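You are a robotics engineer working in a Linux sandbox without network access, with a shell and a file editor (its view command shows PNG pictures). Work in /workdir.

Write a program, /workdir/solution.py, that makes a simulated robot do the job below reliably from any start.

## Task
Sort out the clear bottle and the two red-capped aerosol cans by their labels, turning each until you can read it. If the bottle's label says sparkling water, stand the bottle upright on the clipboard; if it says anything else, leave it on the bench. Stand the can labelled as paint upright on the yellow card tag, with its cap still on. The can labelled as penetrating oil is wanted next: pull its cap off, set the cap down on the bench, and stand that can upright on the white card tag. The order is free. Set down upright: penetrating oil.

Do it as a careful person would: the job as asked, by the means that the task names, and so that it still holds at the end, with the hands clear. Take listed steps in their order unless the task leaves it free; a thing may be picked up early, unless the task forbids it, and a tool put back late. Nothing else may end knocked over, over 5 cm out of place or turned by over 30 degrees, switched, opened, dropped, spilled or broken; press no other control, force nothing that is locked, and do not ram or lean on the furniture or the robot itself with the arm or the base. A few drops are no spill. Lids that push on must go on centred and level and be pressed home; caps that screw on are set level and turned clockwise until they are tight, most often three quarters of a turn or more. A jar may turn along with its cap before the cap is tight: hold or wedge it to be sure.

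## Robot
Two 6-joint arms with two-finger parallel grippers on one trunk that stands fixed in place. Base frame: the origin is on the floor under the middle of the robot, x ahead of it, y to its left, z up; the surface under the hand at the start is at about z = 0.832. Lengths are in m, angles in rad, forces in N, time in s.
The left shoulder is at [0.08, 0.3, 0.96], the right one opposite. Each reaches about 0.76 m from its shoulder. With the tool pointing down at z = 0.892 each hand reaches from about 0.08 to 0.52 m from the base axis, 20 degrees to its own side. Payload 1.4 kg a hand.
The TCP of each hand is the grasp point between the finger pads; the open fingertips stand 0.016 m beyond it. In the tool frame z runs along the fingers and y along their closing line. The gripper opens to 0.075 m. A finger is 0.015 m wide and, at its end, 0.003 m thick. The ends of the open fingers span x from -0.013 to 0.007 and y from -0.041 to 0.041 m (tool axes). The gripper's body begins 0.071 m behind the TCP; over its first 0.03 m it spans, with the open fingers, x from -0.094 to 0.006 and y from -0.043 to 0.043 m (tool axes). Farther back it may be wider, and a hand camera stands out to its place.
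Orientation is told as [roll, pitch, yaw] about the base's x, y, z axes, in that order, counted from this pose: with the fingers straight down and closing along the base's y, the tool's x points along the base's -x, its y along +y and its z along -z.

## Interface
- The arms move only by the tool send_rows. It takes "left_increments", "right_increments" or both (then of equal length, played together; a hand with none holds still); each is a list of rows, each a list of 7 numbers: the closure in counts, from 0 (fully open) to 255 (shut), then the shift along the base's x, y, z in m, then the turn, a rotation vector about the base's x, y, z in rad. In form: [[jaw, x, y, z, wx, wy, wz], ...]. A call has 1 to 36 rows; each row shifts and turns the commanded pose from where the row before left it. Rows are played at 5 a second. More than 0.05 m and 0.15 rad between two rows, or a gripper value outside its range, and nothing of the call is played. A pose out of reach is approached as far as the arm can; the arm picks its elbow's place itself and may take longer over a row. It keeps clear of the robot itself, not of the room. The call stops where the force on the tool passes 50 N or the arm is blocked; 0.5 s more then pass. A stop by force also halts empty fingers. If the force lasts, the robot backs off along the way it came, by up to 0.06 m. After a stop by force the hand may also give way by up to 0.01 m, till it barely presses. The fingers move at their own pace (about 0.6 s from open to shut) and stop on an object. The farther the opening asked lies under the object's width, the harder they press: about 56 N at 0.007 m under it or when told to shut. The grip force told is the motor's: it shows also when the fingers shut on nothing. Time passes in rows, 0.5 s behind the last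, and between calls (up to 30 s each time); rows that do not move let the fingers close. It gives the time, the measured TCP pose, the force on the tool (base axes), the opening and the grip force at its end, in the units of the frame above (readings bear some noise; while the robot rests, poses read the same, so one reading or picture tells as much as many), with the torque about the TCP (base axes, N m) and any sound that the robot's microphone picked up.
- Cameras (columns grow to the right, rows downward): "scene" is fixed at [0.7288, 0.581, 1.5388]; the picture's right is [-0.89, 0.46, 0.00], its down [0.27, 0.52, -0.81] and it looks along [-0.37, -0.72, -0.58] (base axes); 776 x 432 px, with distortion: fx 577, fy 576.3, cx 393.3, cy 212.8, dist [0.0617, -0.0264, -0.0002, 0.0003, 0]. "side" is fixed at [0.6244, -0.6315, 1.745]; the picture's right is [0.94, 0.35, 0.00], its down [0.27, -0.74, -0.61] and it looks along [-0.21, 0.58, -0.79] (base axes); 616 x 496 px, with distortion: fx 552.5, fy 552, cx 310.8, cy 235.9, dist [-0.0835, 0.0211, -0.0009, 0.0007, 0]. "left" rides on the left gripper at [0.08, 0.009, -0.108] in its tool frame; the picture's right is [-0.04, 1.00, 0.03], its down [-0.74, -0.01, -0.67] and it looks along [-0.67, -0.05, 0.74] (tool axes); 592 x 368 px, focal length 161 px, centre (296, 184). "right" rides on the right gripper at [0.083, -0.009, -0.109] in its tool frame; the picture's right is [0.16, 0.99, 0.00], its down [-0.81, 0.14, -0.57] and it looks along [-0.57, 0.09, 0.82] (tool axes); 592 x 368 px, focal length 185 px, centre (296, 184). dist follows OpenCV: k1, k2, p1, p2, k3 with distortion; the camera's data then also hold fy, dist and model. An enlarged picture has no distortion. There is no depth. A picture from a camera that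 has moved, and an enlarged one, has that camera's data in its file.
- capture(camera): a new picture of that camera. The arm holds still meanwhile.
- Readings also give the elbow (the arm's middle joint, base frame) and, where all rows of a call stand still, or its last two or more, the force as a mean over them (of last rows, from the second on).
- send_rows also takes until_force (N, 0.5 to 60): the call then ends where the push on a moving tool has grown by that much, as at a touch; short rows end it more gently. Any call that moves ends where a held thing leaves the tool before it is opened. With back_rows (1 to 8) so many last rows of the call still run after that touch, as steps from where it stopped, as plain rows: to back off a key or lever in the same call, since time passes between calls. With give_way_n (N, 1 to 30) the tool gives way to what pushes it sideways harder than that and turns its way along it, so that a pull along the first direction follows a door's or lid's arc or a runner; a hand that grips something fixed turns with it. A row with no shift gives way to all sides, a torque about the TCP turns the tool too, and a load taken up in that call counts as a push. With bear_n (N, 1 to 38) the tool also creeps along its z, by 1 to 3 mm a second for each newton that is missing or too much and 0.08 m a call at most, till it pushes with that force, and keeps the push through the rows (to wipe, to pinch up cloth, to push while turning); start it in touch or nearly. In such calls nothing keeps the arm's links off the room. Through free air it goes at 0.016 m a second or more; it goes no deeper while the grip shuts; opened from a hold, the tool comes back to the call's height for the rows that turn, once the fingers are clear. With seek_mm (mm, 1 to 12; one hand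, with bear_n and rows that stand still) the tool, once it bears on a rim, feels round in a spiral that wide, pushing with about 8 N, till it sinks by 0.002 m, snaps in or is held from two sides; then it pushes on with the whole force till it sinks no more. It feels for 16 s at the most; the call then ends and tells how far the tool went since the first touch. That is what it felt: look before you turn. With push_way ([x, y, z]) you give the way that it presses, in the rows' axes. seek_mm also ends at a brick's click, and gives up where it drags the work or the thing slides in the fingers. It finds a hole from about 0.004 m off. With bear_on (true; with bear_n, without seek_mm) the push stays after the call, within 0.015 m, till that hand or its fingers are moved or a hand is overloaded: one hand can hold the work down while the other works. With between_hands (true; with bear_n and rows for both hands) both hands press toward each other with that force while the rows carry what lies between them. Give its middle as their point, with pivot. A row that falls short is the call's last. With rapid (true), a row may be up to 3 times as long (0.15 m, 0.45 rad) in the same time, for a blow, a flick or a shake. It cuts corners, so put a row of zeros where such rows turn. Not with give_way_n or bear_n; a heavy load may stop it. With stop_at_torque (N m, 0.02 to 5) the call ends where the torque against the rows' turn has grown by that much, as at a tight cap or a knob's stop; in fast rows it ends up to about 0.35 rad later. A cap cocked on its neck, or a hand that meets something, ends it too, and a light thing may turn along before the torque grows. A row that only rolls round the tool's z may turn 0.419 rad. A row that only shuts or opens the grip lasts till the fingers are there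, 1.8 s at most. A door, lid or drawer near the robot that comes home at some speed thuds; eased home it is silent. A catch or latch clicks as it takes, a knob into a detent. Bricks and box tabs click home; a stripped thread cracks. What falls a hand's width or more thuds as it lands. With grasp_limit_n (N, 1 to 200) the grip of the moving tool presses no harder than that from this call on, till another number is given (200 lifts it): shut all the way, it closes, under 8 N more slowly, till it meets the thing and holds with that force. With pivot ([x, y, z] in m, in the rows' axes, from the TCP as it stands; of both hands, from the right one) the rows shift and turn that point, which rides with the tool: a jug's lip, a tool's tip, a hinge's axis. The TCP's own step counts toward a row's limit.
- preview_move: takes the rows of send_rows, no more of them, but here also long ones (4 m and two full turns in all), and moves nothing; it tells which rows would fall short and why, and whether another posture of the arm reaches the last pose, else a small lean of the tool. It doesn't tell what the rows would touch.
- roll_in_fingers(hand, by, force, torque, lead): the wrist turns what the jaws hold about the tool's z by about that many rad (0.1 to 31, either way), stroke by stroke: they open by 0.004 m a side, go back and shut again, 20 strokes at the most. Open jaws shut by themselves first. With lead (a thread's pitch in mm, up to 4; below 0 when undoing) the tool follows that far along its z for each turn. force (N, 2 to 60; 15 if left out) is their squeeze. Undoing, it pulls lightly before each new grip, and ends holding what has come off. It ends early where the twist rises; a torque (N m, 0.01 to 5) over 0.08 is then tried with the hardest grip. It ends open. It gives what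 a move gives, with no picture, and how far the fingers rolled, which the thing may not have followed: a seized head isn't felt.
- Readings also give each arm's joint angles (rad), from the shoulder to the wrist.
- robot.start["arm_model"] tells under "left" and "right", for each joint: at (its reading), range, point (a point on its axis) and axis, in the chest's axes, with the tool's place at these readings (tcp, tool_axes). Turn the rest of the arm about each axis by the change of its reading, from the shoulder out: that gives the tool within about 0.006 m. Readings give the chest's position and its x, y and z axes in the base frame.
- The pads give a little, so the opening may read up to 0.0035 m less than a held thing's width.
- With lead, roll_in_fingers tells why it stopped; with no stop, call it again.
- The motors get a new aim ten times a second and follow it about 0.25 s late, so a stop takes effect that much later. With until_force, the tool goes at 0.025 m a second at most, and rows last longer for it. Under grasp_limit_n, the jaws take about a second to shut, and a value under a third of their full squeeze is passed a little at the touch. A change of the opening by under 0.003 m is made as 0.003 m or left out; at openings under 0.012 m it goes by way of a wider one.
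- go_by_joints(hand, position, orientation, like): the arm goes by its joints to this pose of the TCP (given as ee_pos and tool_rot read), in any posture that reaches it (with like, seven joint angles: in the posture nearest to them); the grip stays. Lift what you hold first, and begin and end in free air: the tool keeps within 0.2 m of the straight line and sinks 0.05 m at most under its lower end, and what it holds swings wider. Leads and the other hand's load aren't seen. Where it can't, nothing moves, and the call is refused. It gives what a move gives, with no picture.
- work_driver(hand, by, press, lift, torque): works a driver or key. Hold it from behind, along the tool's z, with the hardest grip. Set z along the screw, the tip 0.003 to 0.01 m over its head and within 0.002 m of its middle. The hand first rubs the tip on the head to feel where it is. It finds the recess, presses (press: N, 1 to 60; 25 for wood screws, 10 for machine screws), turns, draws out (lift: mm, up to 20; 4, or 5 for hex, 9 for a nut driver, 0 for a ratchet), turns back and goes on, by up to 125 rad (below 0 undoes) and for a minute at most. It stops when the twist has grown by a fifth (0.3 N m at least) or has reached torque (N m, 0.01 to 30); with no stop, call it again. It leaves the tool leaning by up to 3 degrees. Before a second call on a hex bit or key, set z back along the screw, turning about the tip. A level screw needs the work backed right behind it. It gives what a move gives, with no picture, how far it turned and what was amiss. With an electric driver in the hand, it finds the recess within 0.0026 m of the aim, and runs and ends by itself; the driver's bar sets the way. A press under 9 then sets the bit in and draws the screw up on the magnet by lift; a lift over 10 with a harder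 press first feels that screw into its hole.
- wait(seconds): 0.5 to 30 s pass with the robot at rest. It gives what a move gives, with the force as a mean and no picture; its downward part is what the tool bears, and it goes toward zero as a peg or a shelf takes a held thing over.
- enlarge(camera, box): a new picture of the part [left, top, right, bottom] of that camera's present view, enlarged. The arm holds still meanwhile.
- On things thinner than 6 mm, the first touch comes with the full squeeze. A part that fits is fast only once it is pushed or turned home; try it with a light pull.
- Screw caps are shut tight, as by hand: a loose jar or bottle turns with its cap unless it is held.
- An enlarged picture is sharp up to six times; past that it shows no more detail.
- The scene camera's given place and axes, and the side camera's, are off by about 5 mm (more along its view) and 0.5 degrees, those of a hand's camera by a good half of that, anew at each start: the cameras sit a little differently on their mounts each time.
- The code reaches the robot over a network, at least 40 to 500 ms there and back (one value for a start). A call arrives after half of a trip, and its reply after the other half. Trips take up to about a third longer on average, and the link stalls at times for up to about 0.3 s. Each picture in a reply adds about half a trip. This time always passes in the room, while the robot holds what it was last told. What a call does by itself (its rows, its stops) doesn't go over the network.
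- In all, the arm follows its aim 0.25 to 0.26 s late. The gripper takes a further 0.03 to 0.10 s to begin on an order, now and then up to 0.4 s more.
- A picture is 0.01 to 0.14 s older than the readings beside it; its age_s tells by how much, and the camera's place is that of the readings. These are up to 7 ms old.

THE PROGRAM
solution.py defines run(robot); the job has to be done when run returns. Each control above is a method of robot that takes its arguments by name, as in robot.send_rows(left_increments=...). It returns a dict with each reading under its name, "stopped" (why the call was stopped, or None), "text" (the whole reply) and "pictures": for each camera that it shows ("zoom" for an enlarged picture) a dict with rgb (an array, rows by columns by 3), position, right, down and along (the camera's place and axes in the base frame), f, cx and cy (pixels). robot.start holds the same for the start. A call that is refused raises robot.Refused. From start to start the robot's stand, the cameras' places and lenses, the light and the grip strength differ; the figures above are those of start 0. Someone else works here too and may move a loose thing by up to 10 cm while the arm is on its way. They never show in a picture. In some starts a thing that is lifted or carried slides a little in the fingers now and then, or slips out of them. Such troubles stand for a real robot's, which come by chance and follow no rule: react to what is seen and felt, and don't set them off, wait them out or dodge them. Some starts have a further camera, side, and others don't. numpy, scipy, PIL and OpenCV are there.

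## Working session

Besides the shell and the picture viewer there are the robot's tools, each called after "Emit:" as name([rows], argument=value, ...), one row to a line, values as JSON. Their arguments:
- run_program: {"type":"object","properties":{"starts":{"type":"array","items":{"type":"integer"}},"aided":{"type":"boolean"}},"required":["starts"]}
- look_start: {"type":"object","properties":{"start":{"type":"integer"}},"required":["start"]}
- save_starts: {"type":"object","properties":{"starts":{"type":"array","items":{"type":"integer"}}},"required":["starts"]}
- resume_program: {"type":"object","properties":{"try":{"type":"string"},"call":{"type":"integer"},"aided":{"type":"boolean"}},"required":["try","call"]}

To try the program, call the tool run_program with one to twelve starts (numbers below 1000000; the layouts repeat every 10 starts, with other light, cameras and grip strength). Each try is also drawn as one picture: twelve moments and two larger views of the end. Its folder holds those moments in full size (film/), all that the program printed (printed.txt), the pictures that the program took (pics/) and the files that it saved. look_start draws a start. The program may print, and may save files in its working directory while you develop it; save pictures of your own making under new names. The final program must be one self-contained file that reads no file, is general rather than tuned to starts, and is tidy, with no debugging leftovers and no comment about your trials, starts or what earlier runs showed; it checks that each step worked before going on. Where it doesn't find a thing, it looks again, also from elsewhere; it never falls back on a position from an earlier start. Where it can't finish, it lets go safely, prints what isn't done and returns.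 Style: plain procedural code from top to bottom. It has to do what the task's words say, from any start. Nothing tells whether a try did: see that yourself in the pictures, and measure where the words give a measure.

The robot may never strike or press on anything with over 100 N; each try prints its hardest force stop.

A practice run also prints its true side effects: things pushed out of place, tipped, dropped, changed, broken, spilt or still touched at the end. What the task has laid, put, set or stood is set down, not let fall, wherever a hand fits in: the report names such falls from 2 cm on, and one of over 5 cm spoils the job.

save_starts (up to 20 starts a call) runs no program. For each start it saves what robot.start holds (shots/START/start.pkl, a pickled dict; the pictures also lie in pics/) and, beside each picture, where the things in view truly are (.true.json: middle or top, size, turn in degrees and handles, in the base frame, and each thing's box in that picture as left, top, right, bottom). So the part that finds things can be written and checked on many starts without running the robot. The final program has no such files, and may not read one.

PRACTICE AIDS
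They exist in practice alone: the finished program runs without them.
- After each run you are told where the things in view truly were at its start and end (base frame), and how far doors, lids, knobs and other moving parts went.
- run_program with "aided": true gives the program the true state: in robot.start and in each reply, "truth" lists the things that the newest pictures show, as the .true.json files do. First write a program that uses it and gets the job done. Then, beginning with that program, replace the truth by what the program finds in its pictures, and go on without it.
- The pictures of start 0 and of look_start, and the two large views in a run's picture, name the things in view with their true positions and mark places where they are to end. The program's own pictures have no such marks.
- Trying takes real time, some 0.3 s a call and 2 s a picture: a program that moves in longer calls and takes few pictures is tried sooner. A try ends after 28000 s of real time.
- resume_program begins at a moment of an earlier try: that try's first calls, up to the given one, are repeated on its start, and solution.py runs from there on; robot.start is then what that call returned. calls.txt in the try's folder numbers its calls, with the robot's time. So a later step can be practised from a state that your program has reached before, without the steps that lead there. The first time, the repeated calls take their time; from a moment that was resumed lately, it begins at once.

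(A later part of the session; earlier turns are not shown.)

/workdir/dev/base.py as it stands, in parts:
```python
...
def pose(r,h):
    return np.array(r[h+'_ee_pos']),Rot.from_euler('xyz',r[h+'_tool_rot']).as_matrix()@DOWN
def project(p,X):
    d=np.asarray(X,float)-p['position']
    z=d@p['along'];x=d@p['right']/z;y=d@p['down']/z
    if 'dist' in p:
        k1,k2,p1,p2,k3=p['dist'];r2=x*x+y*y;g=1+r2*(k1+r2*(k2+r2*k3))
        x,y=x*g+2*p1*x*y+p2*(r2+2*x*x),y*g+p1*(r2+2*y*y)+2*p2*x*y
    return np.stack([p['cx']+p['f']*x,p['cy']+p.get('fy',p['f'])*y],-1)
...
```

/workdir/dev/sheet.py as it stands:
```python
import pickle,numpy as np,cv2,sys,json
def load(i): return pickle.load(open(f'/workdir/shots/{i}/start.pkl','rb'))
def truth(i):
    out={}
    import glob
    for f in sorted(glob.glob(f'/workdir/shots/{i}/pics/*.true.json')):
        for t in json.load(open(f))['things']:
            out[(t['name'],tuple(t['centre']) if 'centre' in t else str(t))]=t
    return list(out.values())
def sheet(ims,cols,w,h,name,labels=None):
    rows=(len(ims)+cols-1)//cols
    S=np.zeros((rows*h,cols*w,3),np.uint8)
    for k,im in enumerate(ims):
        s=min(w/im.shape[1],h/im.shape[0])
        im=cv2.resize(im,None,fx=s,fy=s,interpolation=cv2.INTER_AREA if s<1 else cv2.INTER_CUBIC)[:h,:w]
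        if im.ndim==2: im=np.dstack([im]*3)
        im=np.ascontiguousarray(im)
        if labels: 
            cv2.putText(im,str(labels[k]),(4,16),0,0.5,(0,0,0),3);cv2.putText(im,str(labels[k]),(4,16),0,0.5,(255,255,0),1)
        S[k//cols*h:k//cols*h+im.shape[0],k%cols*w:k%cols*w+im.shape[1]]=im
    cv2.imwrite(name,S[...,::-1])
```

Emit:
run_program(starts=[14], aided=true)

```text
start 14: the program ran to its end; ended at 28 s after 35 calls; force stops 0; side effects: none; picture: runs/003_start14/film.png
truly, at the start (base frame, m): water bottle middle [0.52, 0.322, 0.934], turned 9.0 degrees; clipboard middle [0.544, -0.244, 0.836], turned 77.0 degrees; spray can middle [0.525, 0.16, 0.917], turned 172.0 degrees; bundle tag middle [0.662, -0.002, 0.828], turned 94.0 degrees; penetrating oil can middle [0.5, -0.053, 0.908], turned -2.0 degrees; bundle tag middle [0.424, 0.114, 0.828], turned 94.0 degrees; lid middle [0.52, 0.322, 1.037], turned 9.0 degrees; thin straight rod outer bend middle [0.571, 0.35, 0.83], turned to 0.0 degrees (shut 0.0, open 50.0); thin straight rod middle bend middle [0.569, 0.362, 0.83], turned to -0.0 degrees (shut 0.0, open 50.0); thin straight rod inner bend middle [0.568, 0.374, 0.83], turned to -0.0 degrees (shut 0.0, open 50.0); lid middle [0.5, -0.053, 0.98], turned -2.0 degrees; lid middle [0.525, 0.16, 1.0], turned 172.0 degrees; thin straight rod leg middle [0.585, 0.254, 0.83], turned to 0.0 degrees (shut 0.0, open 50.0); rusty thin straight rod middle bend middle [0.604, 0.328, 0.83], turned to -0.0 degrees (shut 0.0, open 50.0); rusty thin straight rod inner bend middle [0.602, 0.34, 0.83], turned to -0.0 degrees (shut 0.0, open 50.0); rusty thin straight rod outer bend middle [0.605, 0.316, 0.83], turned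 to -0.0 degrees (shut 0.0, open 50.0)
truly, at the end (base frame, m): water bottle middle [0.52, 0.322, 0.934], turned 9.0 degrees; clipboard middle [0.544, -0.244, 0.836], turned 77.0 degrees; spray can middle [0.525, 0.16, 0.917], turned 172.0 degrees; bundle tag middle [0.662, -0.002, 0.828], turned 94.0 degrees; penetrating oil can middle [0.5, -0.053, 0.908], turned -2.0 degrees; bundle tag middle [0.424, 0.114, 0.828], turned 94.0 degrees; lid middle [0.5, -0.053, 0.98], turned -2.0 degrees; lid middle [0.525, 0.16, 1.0], turned 172.0 degrees; lid middle [0.52, 0.322, 1.037], turned 9.0 degrees; rusty thin straight rod leg middle [0.615, 0.22, 0.83], turned to -0.0 degrees (shut 0.0, open 50.0); thin straight rod leg middle [0.585, 0.254, 0.83], turned to 0.0 degrees (shut 0.0, open 50.0); thin straight rod leg middle [0.692, 0.189, 0.83], turned to -0.0 degrees (shut 0.0, open 50.0); bar offcut middle [0.81, 0.018, 0.833], turned 59.0 degrees; bar offcut middle [0.793, 0.127, 0.834], turned 16.0 degrees
truly, parts that move: thin straight rod outer bend turns from 0 (shut) to 50 (open) degrees: 0 at the start, 0 to 0 on the way, 0 at the end; thin straight rod middle bend turns from 0 (shut) to 50 (open) degrees: -0 at the start, -0 to -0 on the way, -0 at the end; thin straight rod inner bend turns from 0 (shut) to 50 (open) degrees: -0 at the start, -0 to -0 on the way, -0 at the end; thin straight rod leg turns from 0 (shut) to 50 (open) degrees: 0 at the start, 0 to 0 on the way, 0 at the end; rusty thin straight rod middle bend turns from 0 (shut) to 50 (open) degrees: -0 at the start, -0 to -0 on the way, -0 at the end; rusty thin straight rod inner bend turns from 0 (shut) to 50 (open) degrees: -0 at the start, -0 to -0 on the way, -0 at the end; rusty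 thin straight rod outer bend turns from 0 (shut) to 50 (open) degrees: -0 at the start, -0 to -0 on the way, -0 at the end; rusty thin straight rod leg turns from 0 (shut) to 50 (open) degrees: -0 at the start, -0 to -0 on the way, -0 at the end
 -2.3] [-0.1  0.5 -0.1] F [-5.2, -3.9, 0.1] gap 0.0746 0.1 None
{'stopped': None, 'text': 'right hand would fall short: row 1 (row 1: the arm is stretched; short by 0.185 m and 0.0 rad; no clear posture reaches the last pose from here)', 'right hand would fall short': 'row 1 (row 1: the arm is stretched; short by 0.185 m and 0.0 rad; no clear posture reaches the last pose from here)', 'truth': [{'name': 'water bottle', 'centre': [0.52, 0.322, 0.934], 'size': [0.064, 0.064, 0.213], 'yaw': 9.0, 'tilt': 0, 'foot_top_z': [0.827, 1.04]}, {'name': 'clipboard', 'centre': [0.544, -0.244, 0.836], 'size': [0.212, 0.297, 0.017], 'yaw': 77.0, 'tilt': 0, 'foot_top_z': [0.827, 0.844]}, {'name': 'spray can', 'centre': [0.525, 0.16, 0.917], 'size': [0.066, 0.066, 0.179], 'yaw': 172.0, 'tilt': 0, 'foot_top_z': [0.827, 1.006]}, {'name': 'bundle tag', 'centre': [0.662, -0.002, 0.828], 'size': [0.127, 0.076, 0.001], 'yaw': 94.0, 'tilt': 0, 'foot_top_z': [0.827, 0.828]}, {'name': 'penetrating oil can', 'centre': [0.5, -0.053, 0.908], 'size': [0.066, 0.066, 0.162], 'yaw': -2.0, 'tilt': 0, 'foot_top_z': [0.827, 0.989]}, {'name': 'bundle tag', 'centre': [0.424, 0.114, 0.828], 'size': [0.127, 0.076, 0.001], 'yaw': 94.0, 'tilt': 0, 'foot_top_z': [0.827, 0.828]}, {'name': 'lid', 'centre': [0.5, -0.053, 0.98], 'size': [0.066, 0.066, 0.046], 'yaw': -2.0, 'tilt': 0, 'foot_top_z': [0.957, 1.003]}, {'name': 'lid', 'centre': [0.525, 0.16, 1.0], 'size': [0.066, 0.066, 0.051], 'yaw': 172.0, 'tilt': 0, 'foot_top_z': [0.974, 1.026]}, {'name': 'lid', 'centre': [0.52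, 0.322, 1.037], 'size': [0.032, 0.032, 0.013], 'yaw': 9.0, 'tilt': 0, 'foot_top_z': [1.031, 1.044]}, {'name': 'rusty thin straight rod leg', 'centre': [0.615, 0.22, 0.83], 'moves': 'turns', 'axis': [0.0, 0.0, -1.0], 'pivot': [0.605, 0.31, 0.83], 'now': -0.0, 'shut_open': [0.0, 50.0]}, {'name': 'thin straight rod leg', 'centre': [0.585, 0.254, 0.83], 'moves': 'turns', 'axis': [0.0, 0.0, -1.0], 'pivot': [0.572, 0.345, 0.83], 'now': 0.0, 'shut_open': [0.0, 50.0]}, {'name': 'thin straight rod leg', 'centre': [0.692, 0.189, 0.83], 'moves': 'turns', 'axis': [0.0, 0.0, -1.0], 'pivot': [0.691, 0.28, 0.83], 'now': -0.0, 'shut_open': [0.0, 50.0]}, {'name': 'bar offcut', 'centre': [0.81, 0.018, 0.833], 'size': [0.076, 0.011, 0.011], 'yaw': 59.0, 'tilt': 0, 'foot_top_z': [0.827, 0.839]}, {'name': 'bar offcut', 'centre': [0.793, 0.127, 0.834], 'size': [0.105, 0.012, 0.012], 'yaw': 16.0, 'tilt': 0, 'foot_top_z': [0.827, 0.84]}], 'pictures': {}}
```

```bash
cd /workdir; head -n -1 runs/003_start14/printed.txt | cut -c1-420 | awk 'NR<20 || /cmd|^\[/'; cd dev; python3 -c "
from sheet import *
L=pickle.load(open('../runs/003_start14/log.pkl','rb'))
z=[l for l in L if 'zoom' in l['cam']]
def mid(im):
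    h,w=im.shape[:2]; return im[:,w//2-h//2:w//2+h//2]
sheet([mid(l['pic']['rgb']) for l in z],4,480,480,'../view/a.png',[l['cam'] for l in z])
z=[l for l in L if 'zoom' not in l['cam']]
sheet([l['pic']['rgb'] for l in z],4,490,310,'../view/b.png',[l['cam'] for l in z])
"
```

```text
 left t 1.6 cmd [0.276 0.3   1.005] err [-1.1  0.3 -4.4] [-0.   0.7  0.1] F [0.4, 0.7, -2.8] gap 0.0749 0.1 None
clock: 1.6
left_ee_pos: [0.2747, 0.3006, 1.0003]
left_tool_rot: [-0.007, 0.011, 0.003]
left_contact_force: [0.4, 0.7, -2.8]
left_ft_torque: [-0.02, -0.07, 0.01]
left_finger_gap: 0.0749
left_gripper_force: 0.1
left_joint angles: [-0.007, -0.038, 0.0, 1.785, 1.407, 1.564, -0.005]
left_elbow: [0.0699, 0.3001, 1.224]
right_ee_pos: [0.3962, -0.2967, 0.884]
right_tool_rot: [0.007, 0.002, 0.011]
right_contact_force: [0.2, 0.3, 0.3]
right_ft_torque: [0.01, 0.03, 0.0]
right_finger_gap: 0.0749
right_gripper_force: 0.0
right_joint angles: [0.007, 0.468, 0.0, 1.63, 1.045, 1.564, -0.005]
right_elbow: [0.199, -0.299, 1.196]
left joints allow a turn about the tool's z of: [2.094, -2.094]
 left t 2.8 cmd [0.276 0.3   1.005] err [-1.   0.  -4.5] [-0.   0.7  0. ] F [0.2, -0.3, -1.5] gap 0.0749 0.0 None
 left t 3.9 cmd [0.276 0.3   1.005] err [-1.   0.  -4.5] [-0.   0.7  0. ] F [0.2, 0.4, -1.7] gap 0.0749 0.1 None
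 left t 5.5 cmd [0.2  0.3  1.12] err [ 1.6 -1.2 -3.4] [-0.1  0.3 -0.2] F [0.7, 2.2, -4.1] gap 0.0749 0.0 None
 left t 6.8 cmd [0.2  0.25 1.12] err [-2.2  0.8 -2.8] [0.4 0.7 0.5] F [-0.1, 1.4, -2.4] gap 0.0749 0.1 None
[0.318, -0.609, 0.0, 1.691, 1.504, 1.532, -0.065]
 right t 8.4 cmd [ 0.366 -0.297  1.004] err [-1.3  0.1 -6. ] [-0.   0.9 -0.1] F [-2.3, 0.0, -4.2] gap 0.0749 0.0 None
 right t 9.6 cmd [ 0.366 -0.297  1.004] err [-1.2  0.1 -6. ] [-0.   0.9 -0.1] F [-0.3, 0.1, -2.4] gap 0.0749 0.0 None
 right t 10.8 cmd [ 0.366 -0.297  1.004] err [-1.2  0.1 -6. ] [-0.   0.9 -0.1] F [-0.4, -0.8, -1.6] gap 0.0749 0.0 None
 right t 12.7 cmd [ 0.2  -0.3   1.12] err [ 2.4 -2.4 -1.1] [-0.3  0.2 -0.1] F [0.2, 3.2, 0.0] gap 0.0749 0.1 None
 right t 14.1 cmd [ 0.2  -0.25  1.12] err [-1.6 -1.5 -1.1] [-0.1  0.5 -0.3] F [0.7, -1.7, -1.8] gap 0.0749 0.2 None
[0.304, -0.609, 0.0, 1.684, 1.506, 1.52, -0.079]
 right t 17.1 cmd [ 0.45 -0.22  1.12] err [-0.6 -1.8  4.1] [ 0.2 -0.3  0.1] F [-0.4, -1.5, 4.6] gap 0.0749 0.1 None
[0.335, -0.421, 0.0, 2.368, -0.384, 1.906, 0.002]
 right t 19.6 cmd [ 0.45 -0.22  1.12] err [-1.   0.3 -3.5] [-0.2  0.7 -0.2] F [-0.4, 0.1, -1.7] gap 0.0749 0.0 None
[-0.171, -0.19, 0.0, 2.224, -0.442, 0.503, -0.01]
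 right t 23.1 cmd [ 0.4  -0.22  1.12] err [ 0.3 -0.9 -1.5] [-0.3 -0.   0.2] F [-2.0, -1.4, -2.9] gap 0.0 40.1 None
 right t 24.9 cmd [ 0.395 -0.111  1.082] err [ 0.4 -0.5  3.4] [ 0.1 -0.3 -0.7] F [0.9, -0.5, 2.2] gap 0.0746 0.1 None
 right t 26.7 cmd [ 0.395 -0.111  0.932] err [0.9 1.3 3.5] [ 0.3 -0.3 -0.2] F [-2.7, -0.1, 2.6] gap 0.0746 0.0 None
 right t 27.7 cmd [ 0.439 -0.087  0.932] err [-3.5 -1.8 -2.3] [-0.1  0.5 -0.1] F [-5.2, -3.9, 0.1] gap 0.0746 0.1 None
```

View /workdir/view/a.png

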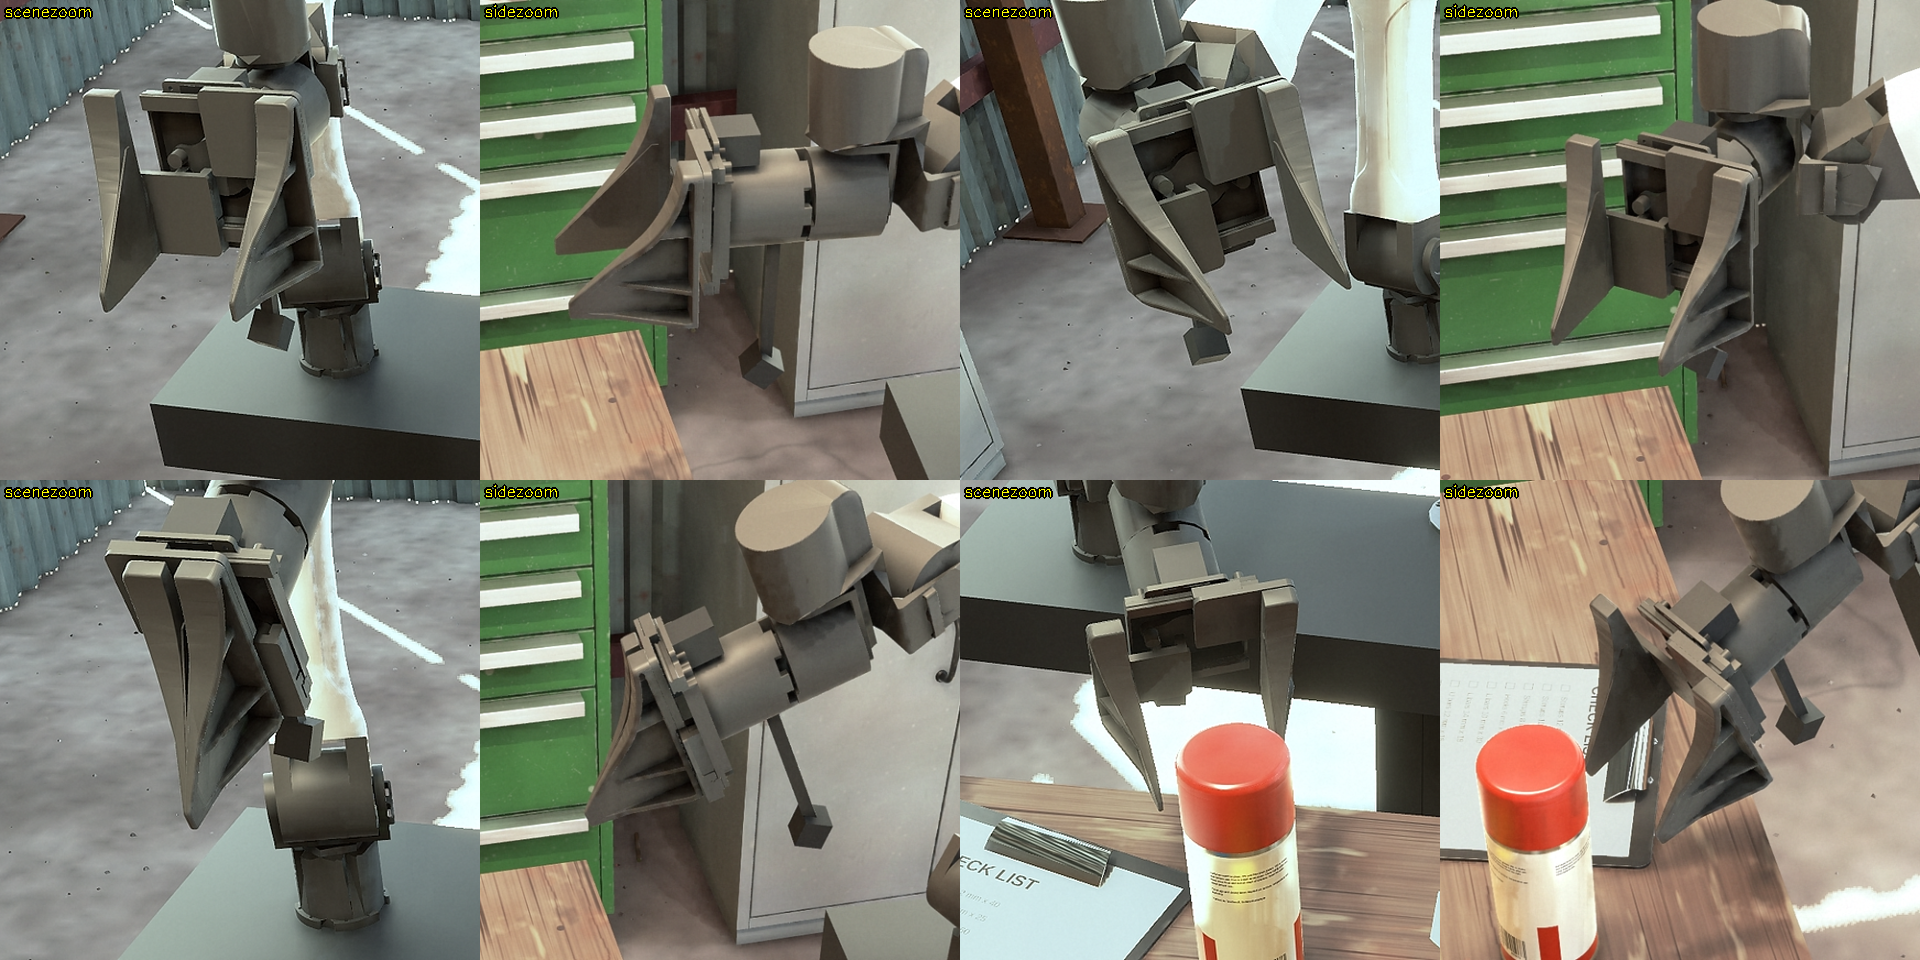

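View /workdir/view/b.png

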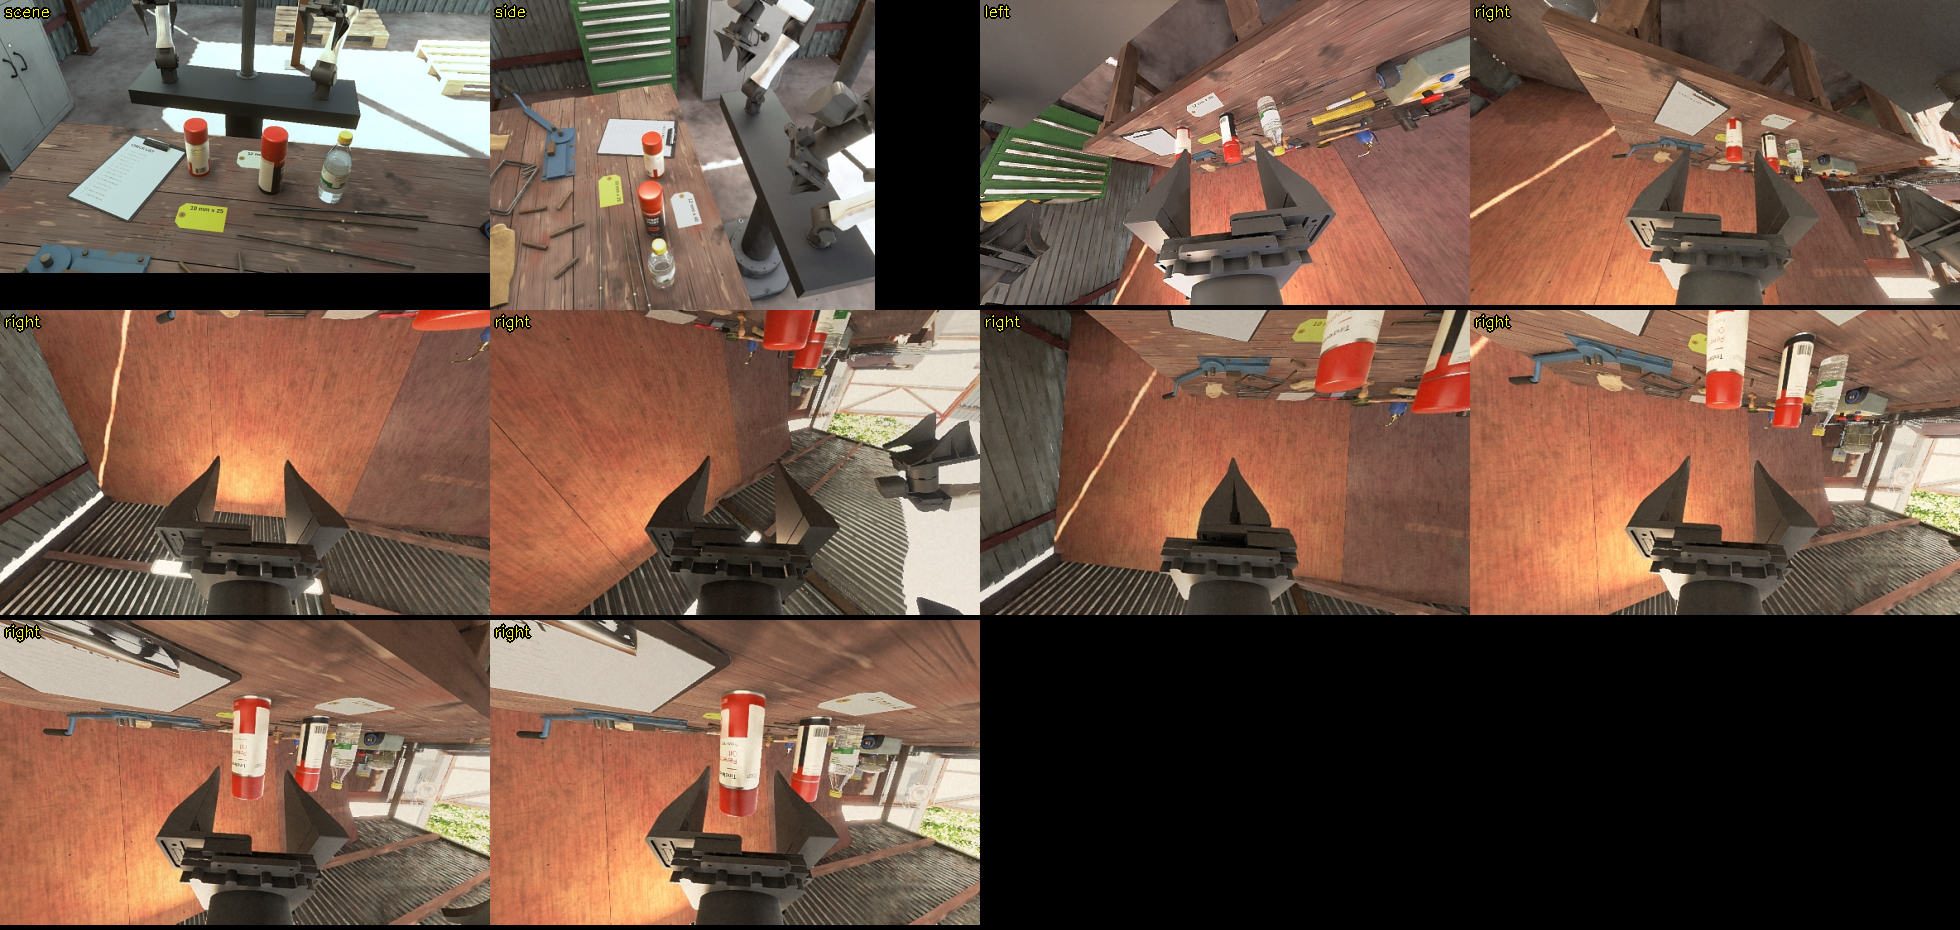

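```bash
cd /workdir/dev; sed -n 20,24p ../runs/003_start14/printed.txt | cut -c1-700; cat > ov.py <<'E'
from sheet import *
from base import *
def drawcyl(im,p,c,r,z0,z1,s,col):
    a=np.linspace(0,2*np.pi,60)
    P=np.concatenate([np.stack([c[0]+r*np.cos(a),c[1]+r*np.sin(a),a*0+z],1) for z in (z0,z1)])
    uv=(project(p,P)*s*16).astype(np.int32)
    cv2.polylines(im,[cv2.convexHull(uv)],True,col,1,cv2.LINE_AA,4)
def over(l,s=2):
    p=l['pic'];im=cv2.resize(p['rgb'],None,fx=s,fy=s,interpolation=cv2.INTER_CUBIC)
    for t in l['truth']:
        if t['name'] in('water bottle','spray can','penetrating oil can','lid'):
            drawcyl(im,p,t['centre'],t['size'][0]/2,*t['foot_top_z'],s,(0,255,0))
            if 'box' in t:
                b=t['box'];b=list(b.values())[0] if isinstance(b,dict) else b
                cv2.rectangle(im,(b[0]*s,b[1]*s),(b[2]*s,b[3]*s),(0,0,255),1)
    return im
if __name__=='__main__':
    L=pickle.load(open('../runs/003_start14/log.pkl','rb'))
    z=[l for l in L if 'zoom' not in l['cam']]
    print(z[-1]['truth'][0])
    sheet([over(z[i]) for i in (2,3,-2,-1)],2,950,590,'../view/a.png')
E
python3 ov.py
```

```text
chest position: [0.0, 0.0, 0.9602]
chest axes: [[1.0, 0.0, 0.0], [0.0, 1.0, 0.0], [0.0, 0.0, 1.0]] dict_keys(['stopped', 'text', 'clock', 'left_ee_pos', 'left_tool_rot', 'left_contact_force', 'left_ft_torque', 'left_finger_gap', 'left_gripper_force', 'left_joint angles', 'left_elbow', 'right_ee_pos', 'right_tool_rot', 'right_contact_force', 'right_ft_torque', 'right_finger_gap', 'right_gripper_force', 'right_joint angles', 'right_elbow', "left joints allow a turn about the tool's z of", 'chest position', 'chest axes', 'truth', 'pictures']) dict_keys([])
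 left t 2.8 cmd [0.276 0.3   1.005] err [-1.   0.  -4.5] [-0.   0.7  0. ] F [0.2, -0.3, -1.5] gap 0.0749 0.0 None
 left t 3.9 cmd [0.276 0.3   1.005] err [-1.   0.  -4.5] [-0.   0.7  0. ] F [0.2, 0.4, -1.7] gap 0.0749 0.1 None
 left t 5.5 cmd [0.2  0.3  1.12] err [ 1.6 -1.2 -3.4] [-0.1  0.3 -0.2] F [0.7, 2.2, -4.1] gap 0.0749 0.0 None
{'name': 'water bottle', 'centre': [0.52, 0.322, 0.934], 'size': [0.064, 0.064, 0.213], 'yaw': 9.0, 'tilt': 0, 'foot_top_z': [0.827, 1.04]}
```

View /workdir/view/a.png

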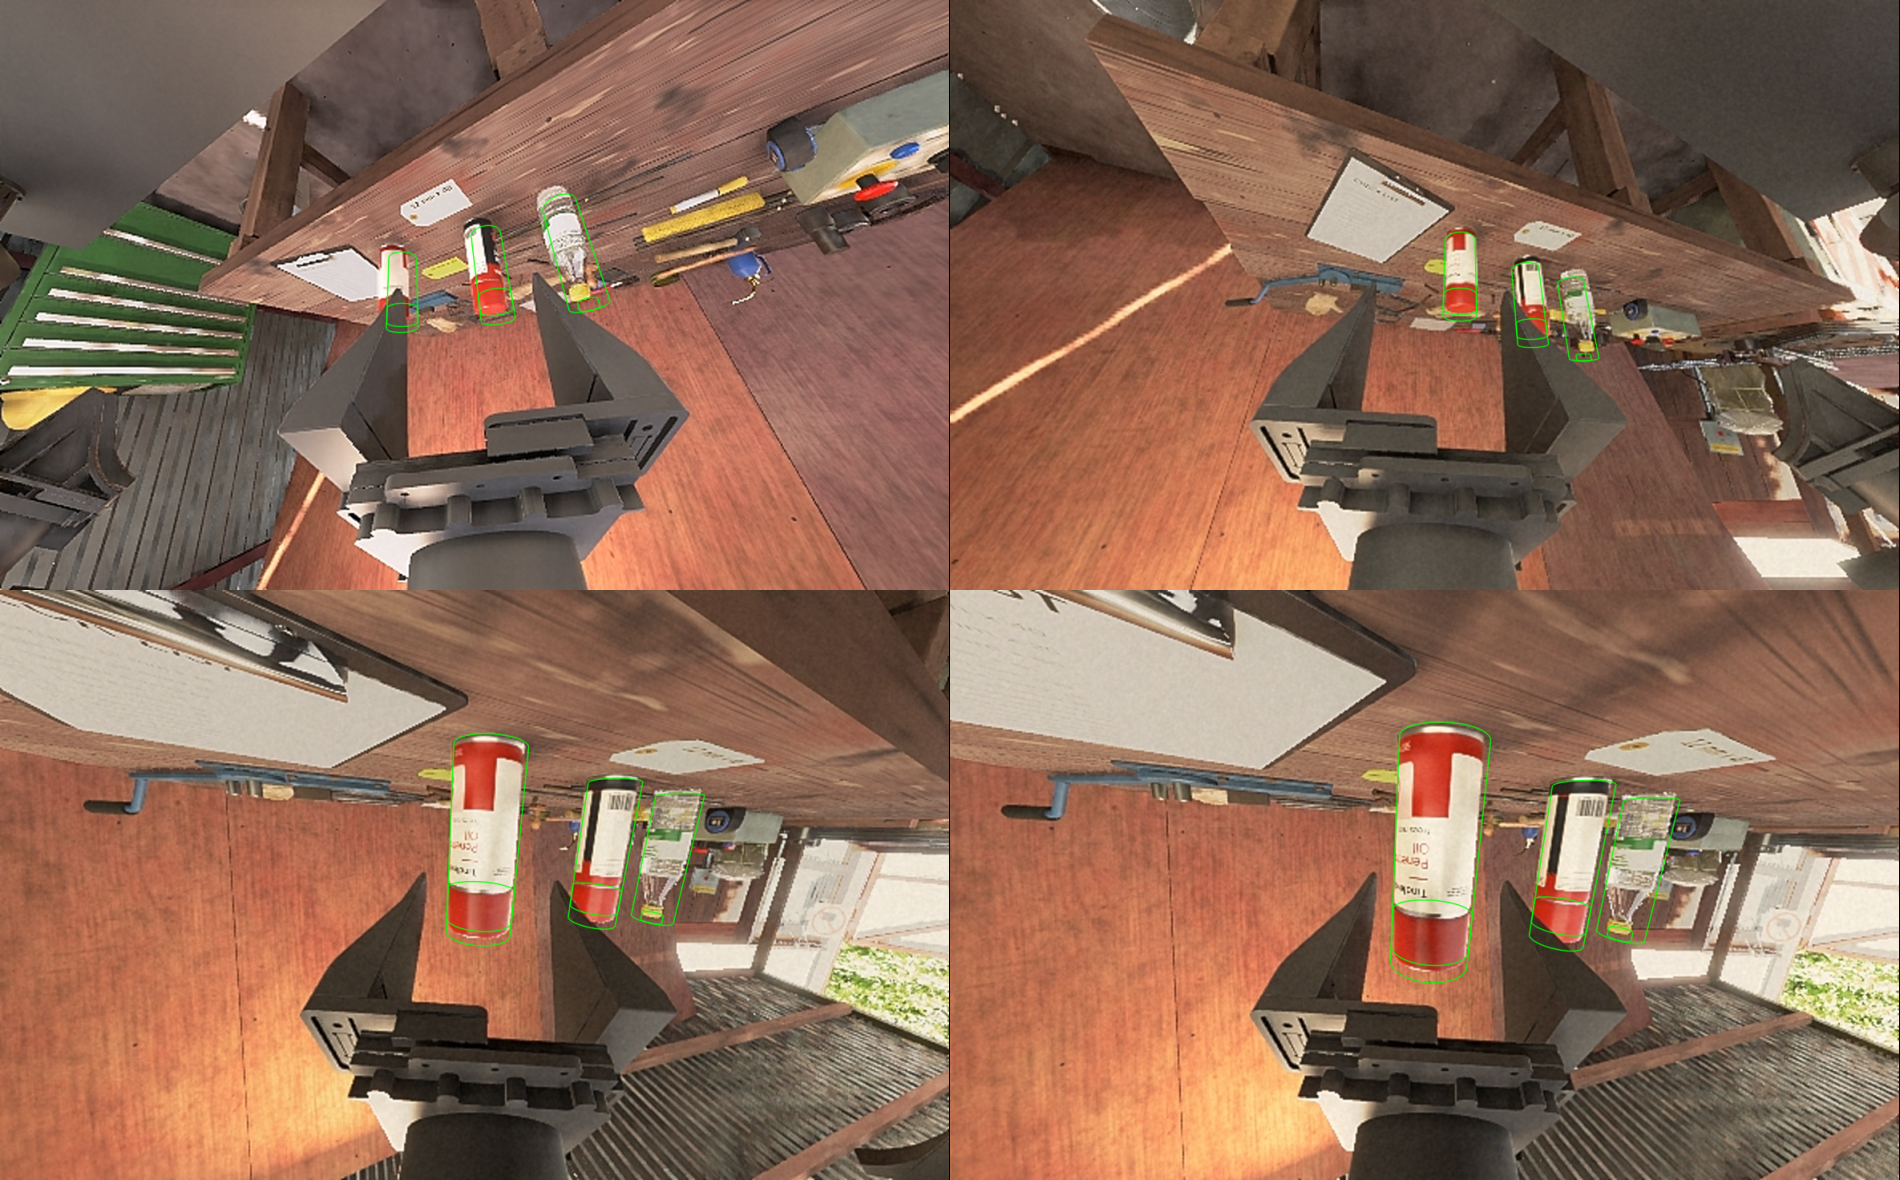

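```bash
cd /workdir/dev; cat > t1.py <<'E'
from sheet import *
from base import *
from scipy.optimize import least_squares
np.set_printoptions(precision=1,suppress=True,linewidth=200)
ims=[]
for i in range(20):
    s=load(i)
    for h in ('left','right'):
        p=s['pictures'][h];t,R=pose(s,h)
        im=cv2.resize(p['rgb'],None,fx=3,fy=3,interpolation=cv2.INTER_CUBIC)
        for y in(-.0375,.0375):
            uv=project(p,t+R@[0,y,0.016]);cv2.circle(im,tuple(np.int32(uv*3)),2,(0,255,0),-1)
            uv=project(p,t+R@[0,y,0.0]);cv2.circle(im,tuple(np.int32(uv*3)),2,(0,255,255),-1)
        c=np.int32(project(p,t)*3)
        if i<10: ims.append(im[max(c[1]-90,0):c[1]+130,c[0]-240:c[0]+240])
        if i<10: print(i,h,R.T@(p['position']-t)*1e3,np.round(R.T@p['along'],2).tolist(),np.round(R.T@p['right'],2).tolist())
sheet(ims,4,480,220,'../view/a.png')
E
python3 t1.py
```

```text
0 left [  79.1   10.2 -108.9] [-0.67, -0.05, 0.74] [-0.04, 1.0, 0.03]
0 right [  82.4  -10.3 -108.8] [-0.57, 0.09, 0.82] [0.16, 0.99, 0.0]
1 left [  79.     9.9 -108. ] [-0.59, 0.01, 0.81] [-0.11, 0.99, -0.08]
1 right [  80.2  -14.3 -109. ] [-0.6, 0.08, 0.79] [0.15, 0.99, 0.01]
2 left [  77.    11.  -107.6] [-0.53, -0.1, 0.84] [-0.13, 0.99, 0.04]
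2 right [  85.4   -7.5 -109.6] [-0.68, -0.0, 0.74] [0.06, 1.0, 0.06]
3 left [  82.5   13.2 -106.9] [-0.59, -0.01, 0.81] [-0.12, 0.99, -0.07]
3 right [  80.8  -11.8 -109.1] [-0.63, 0.01, 0.78] [0.03, 1.0, 0.01]
4 left [  83.4    6.3 -107.9] [-0.55, 0.01, 0.83] [-0.05, 1.0, -0.04]
4 right [  78.6   -3.6 -106.5] [-0.64, 0.07, 0.76] [0.1, 0.99, -0.01]
5 left [  79.9   12.7 -109.3] [-0.64, -0.11, 0.76] [-0.14, 0.99, 0.03]
5 right [  82.5  -10.5 -108.3] [-0.6, 0.11, 0.8] [0.15, 0.99, -0.02]
6 left [  87.2   12.2 -110.9] [-0.67, -0.02, 0.74] [-0.11, 0.99, -0.07]
6 right [  86.    -4.1 -108.5] [-0.55, 0.06, 0.83] [0.15, 0.99, 0.02]
7 left [  87.1    4.5 -108.9] [-0.55, -0.03, 0.83] [-0.11, 0.99, -0.04]
7 right [  81.1  -13.9 -110.4] [-0.55, 0.06, 0.83] [0.03, 1.0, -0.05]
8 left [  85.3    7.9 -107.9] [-0.57, -0.1, 0.82] [-0.13, 0.99, 0.03]
8 right [  80.1  -13.7 -111.3] [-0.6, 0.09, 0.8] [0.16, 0.99, 0.01]
9 left [  78.    11.5 -109.1] [-0.59, -0.01, 0.81] [-0.05, 1.0, -0.02]
9 right [  87.2   -5.7 -108.9] [-0.64, 0.09, 0.77] [0.14, 0.99, 0.01]
```

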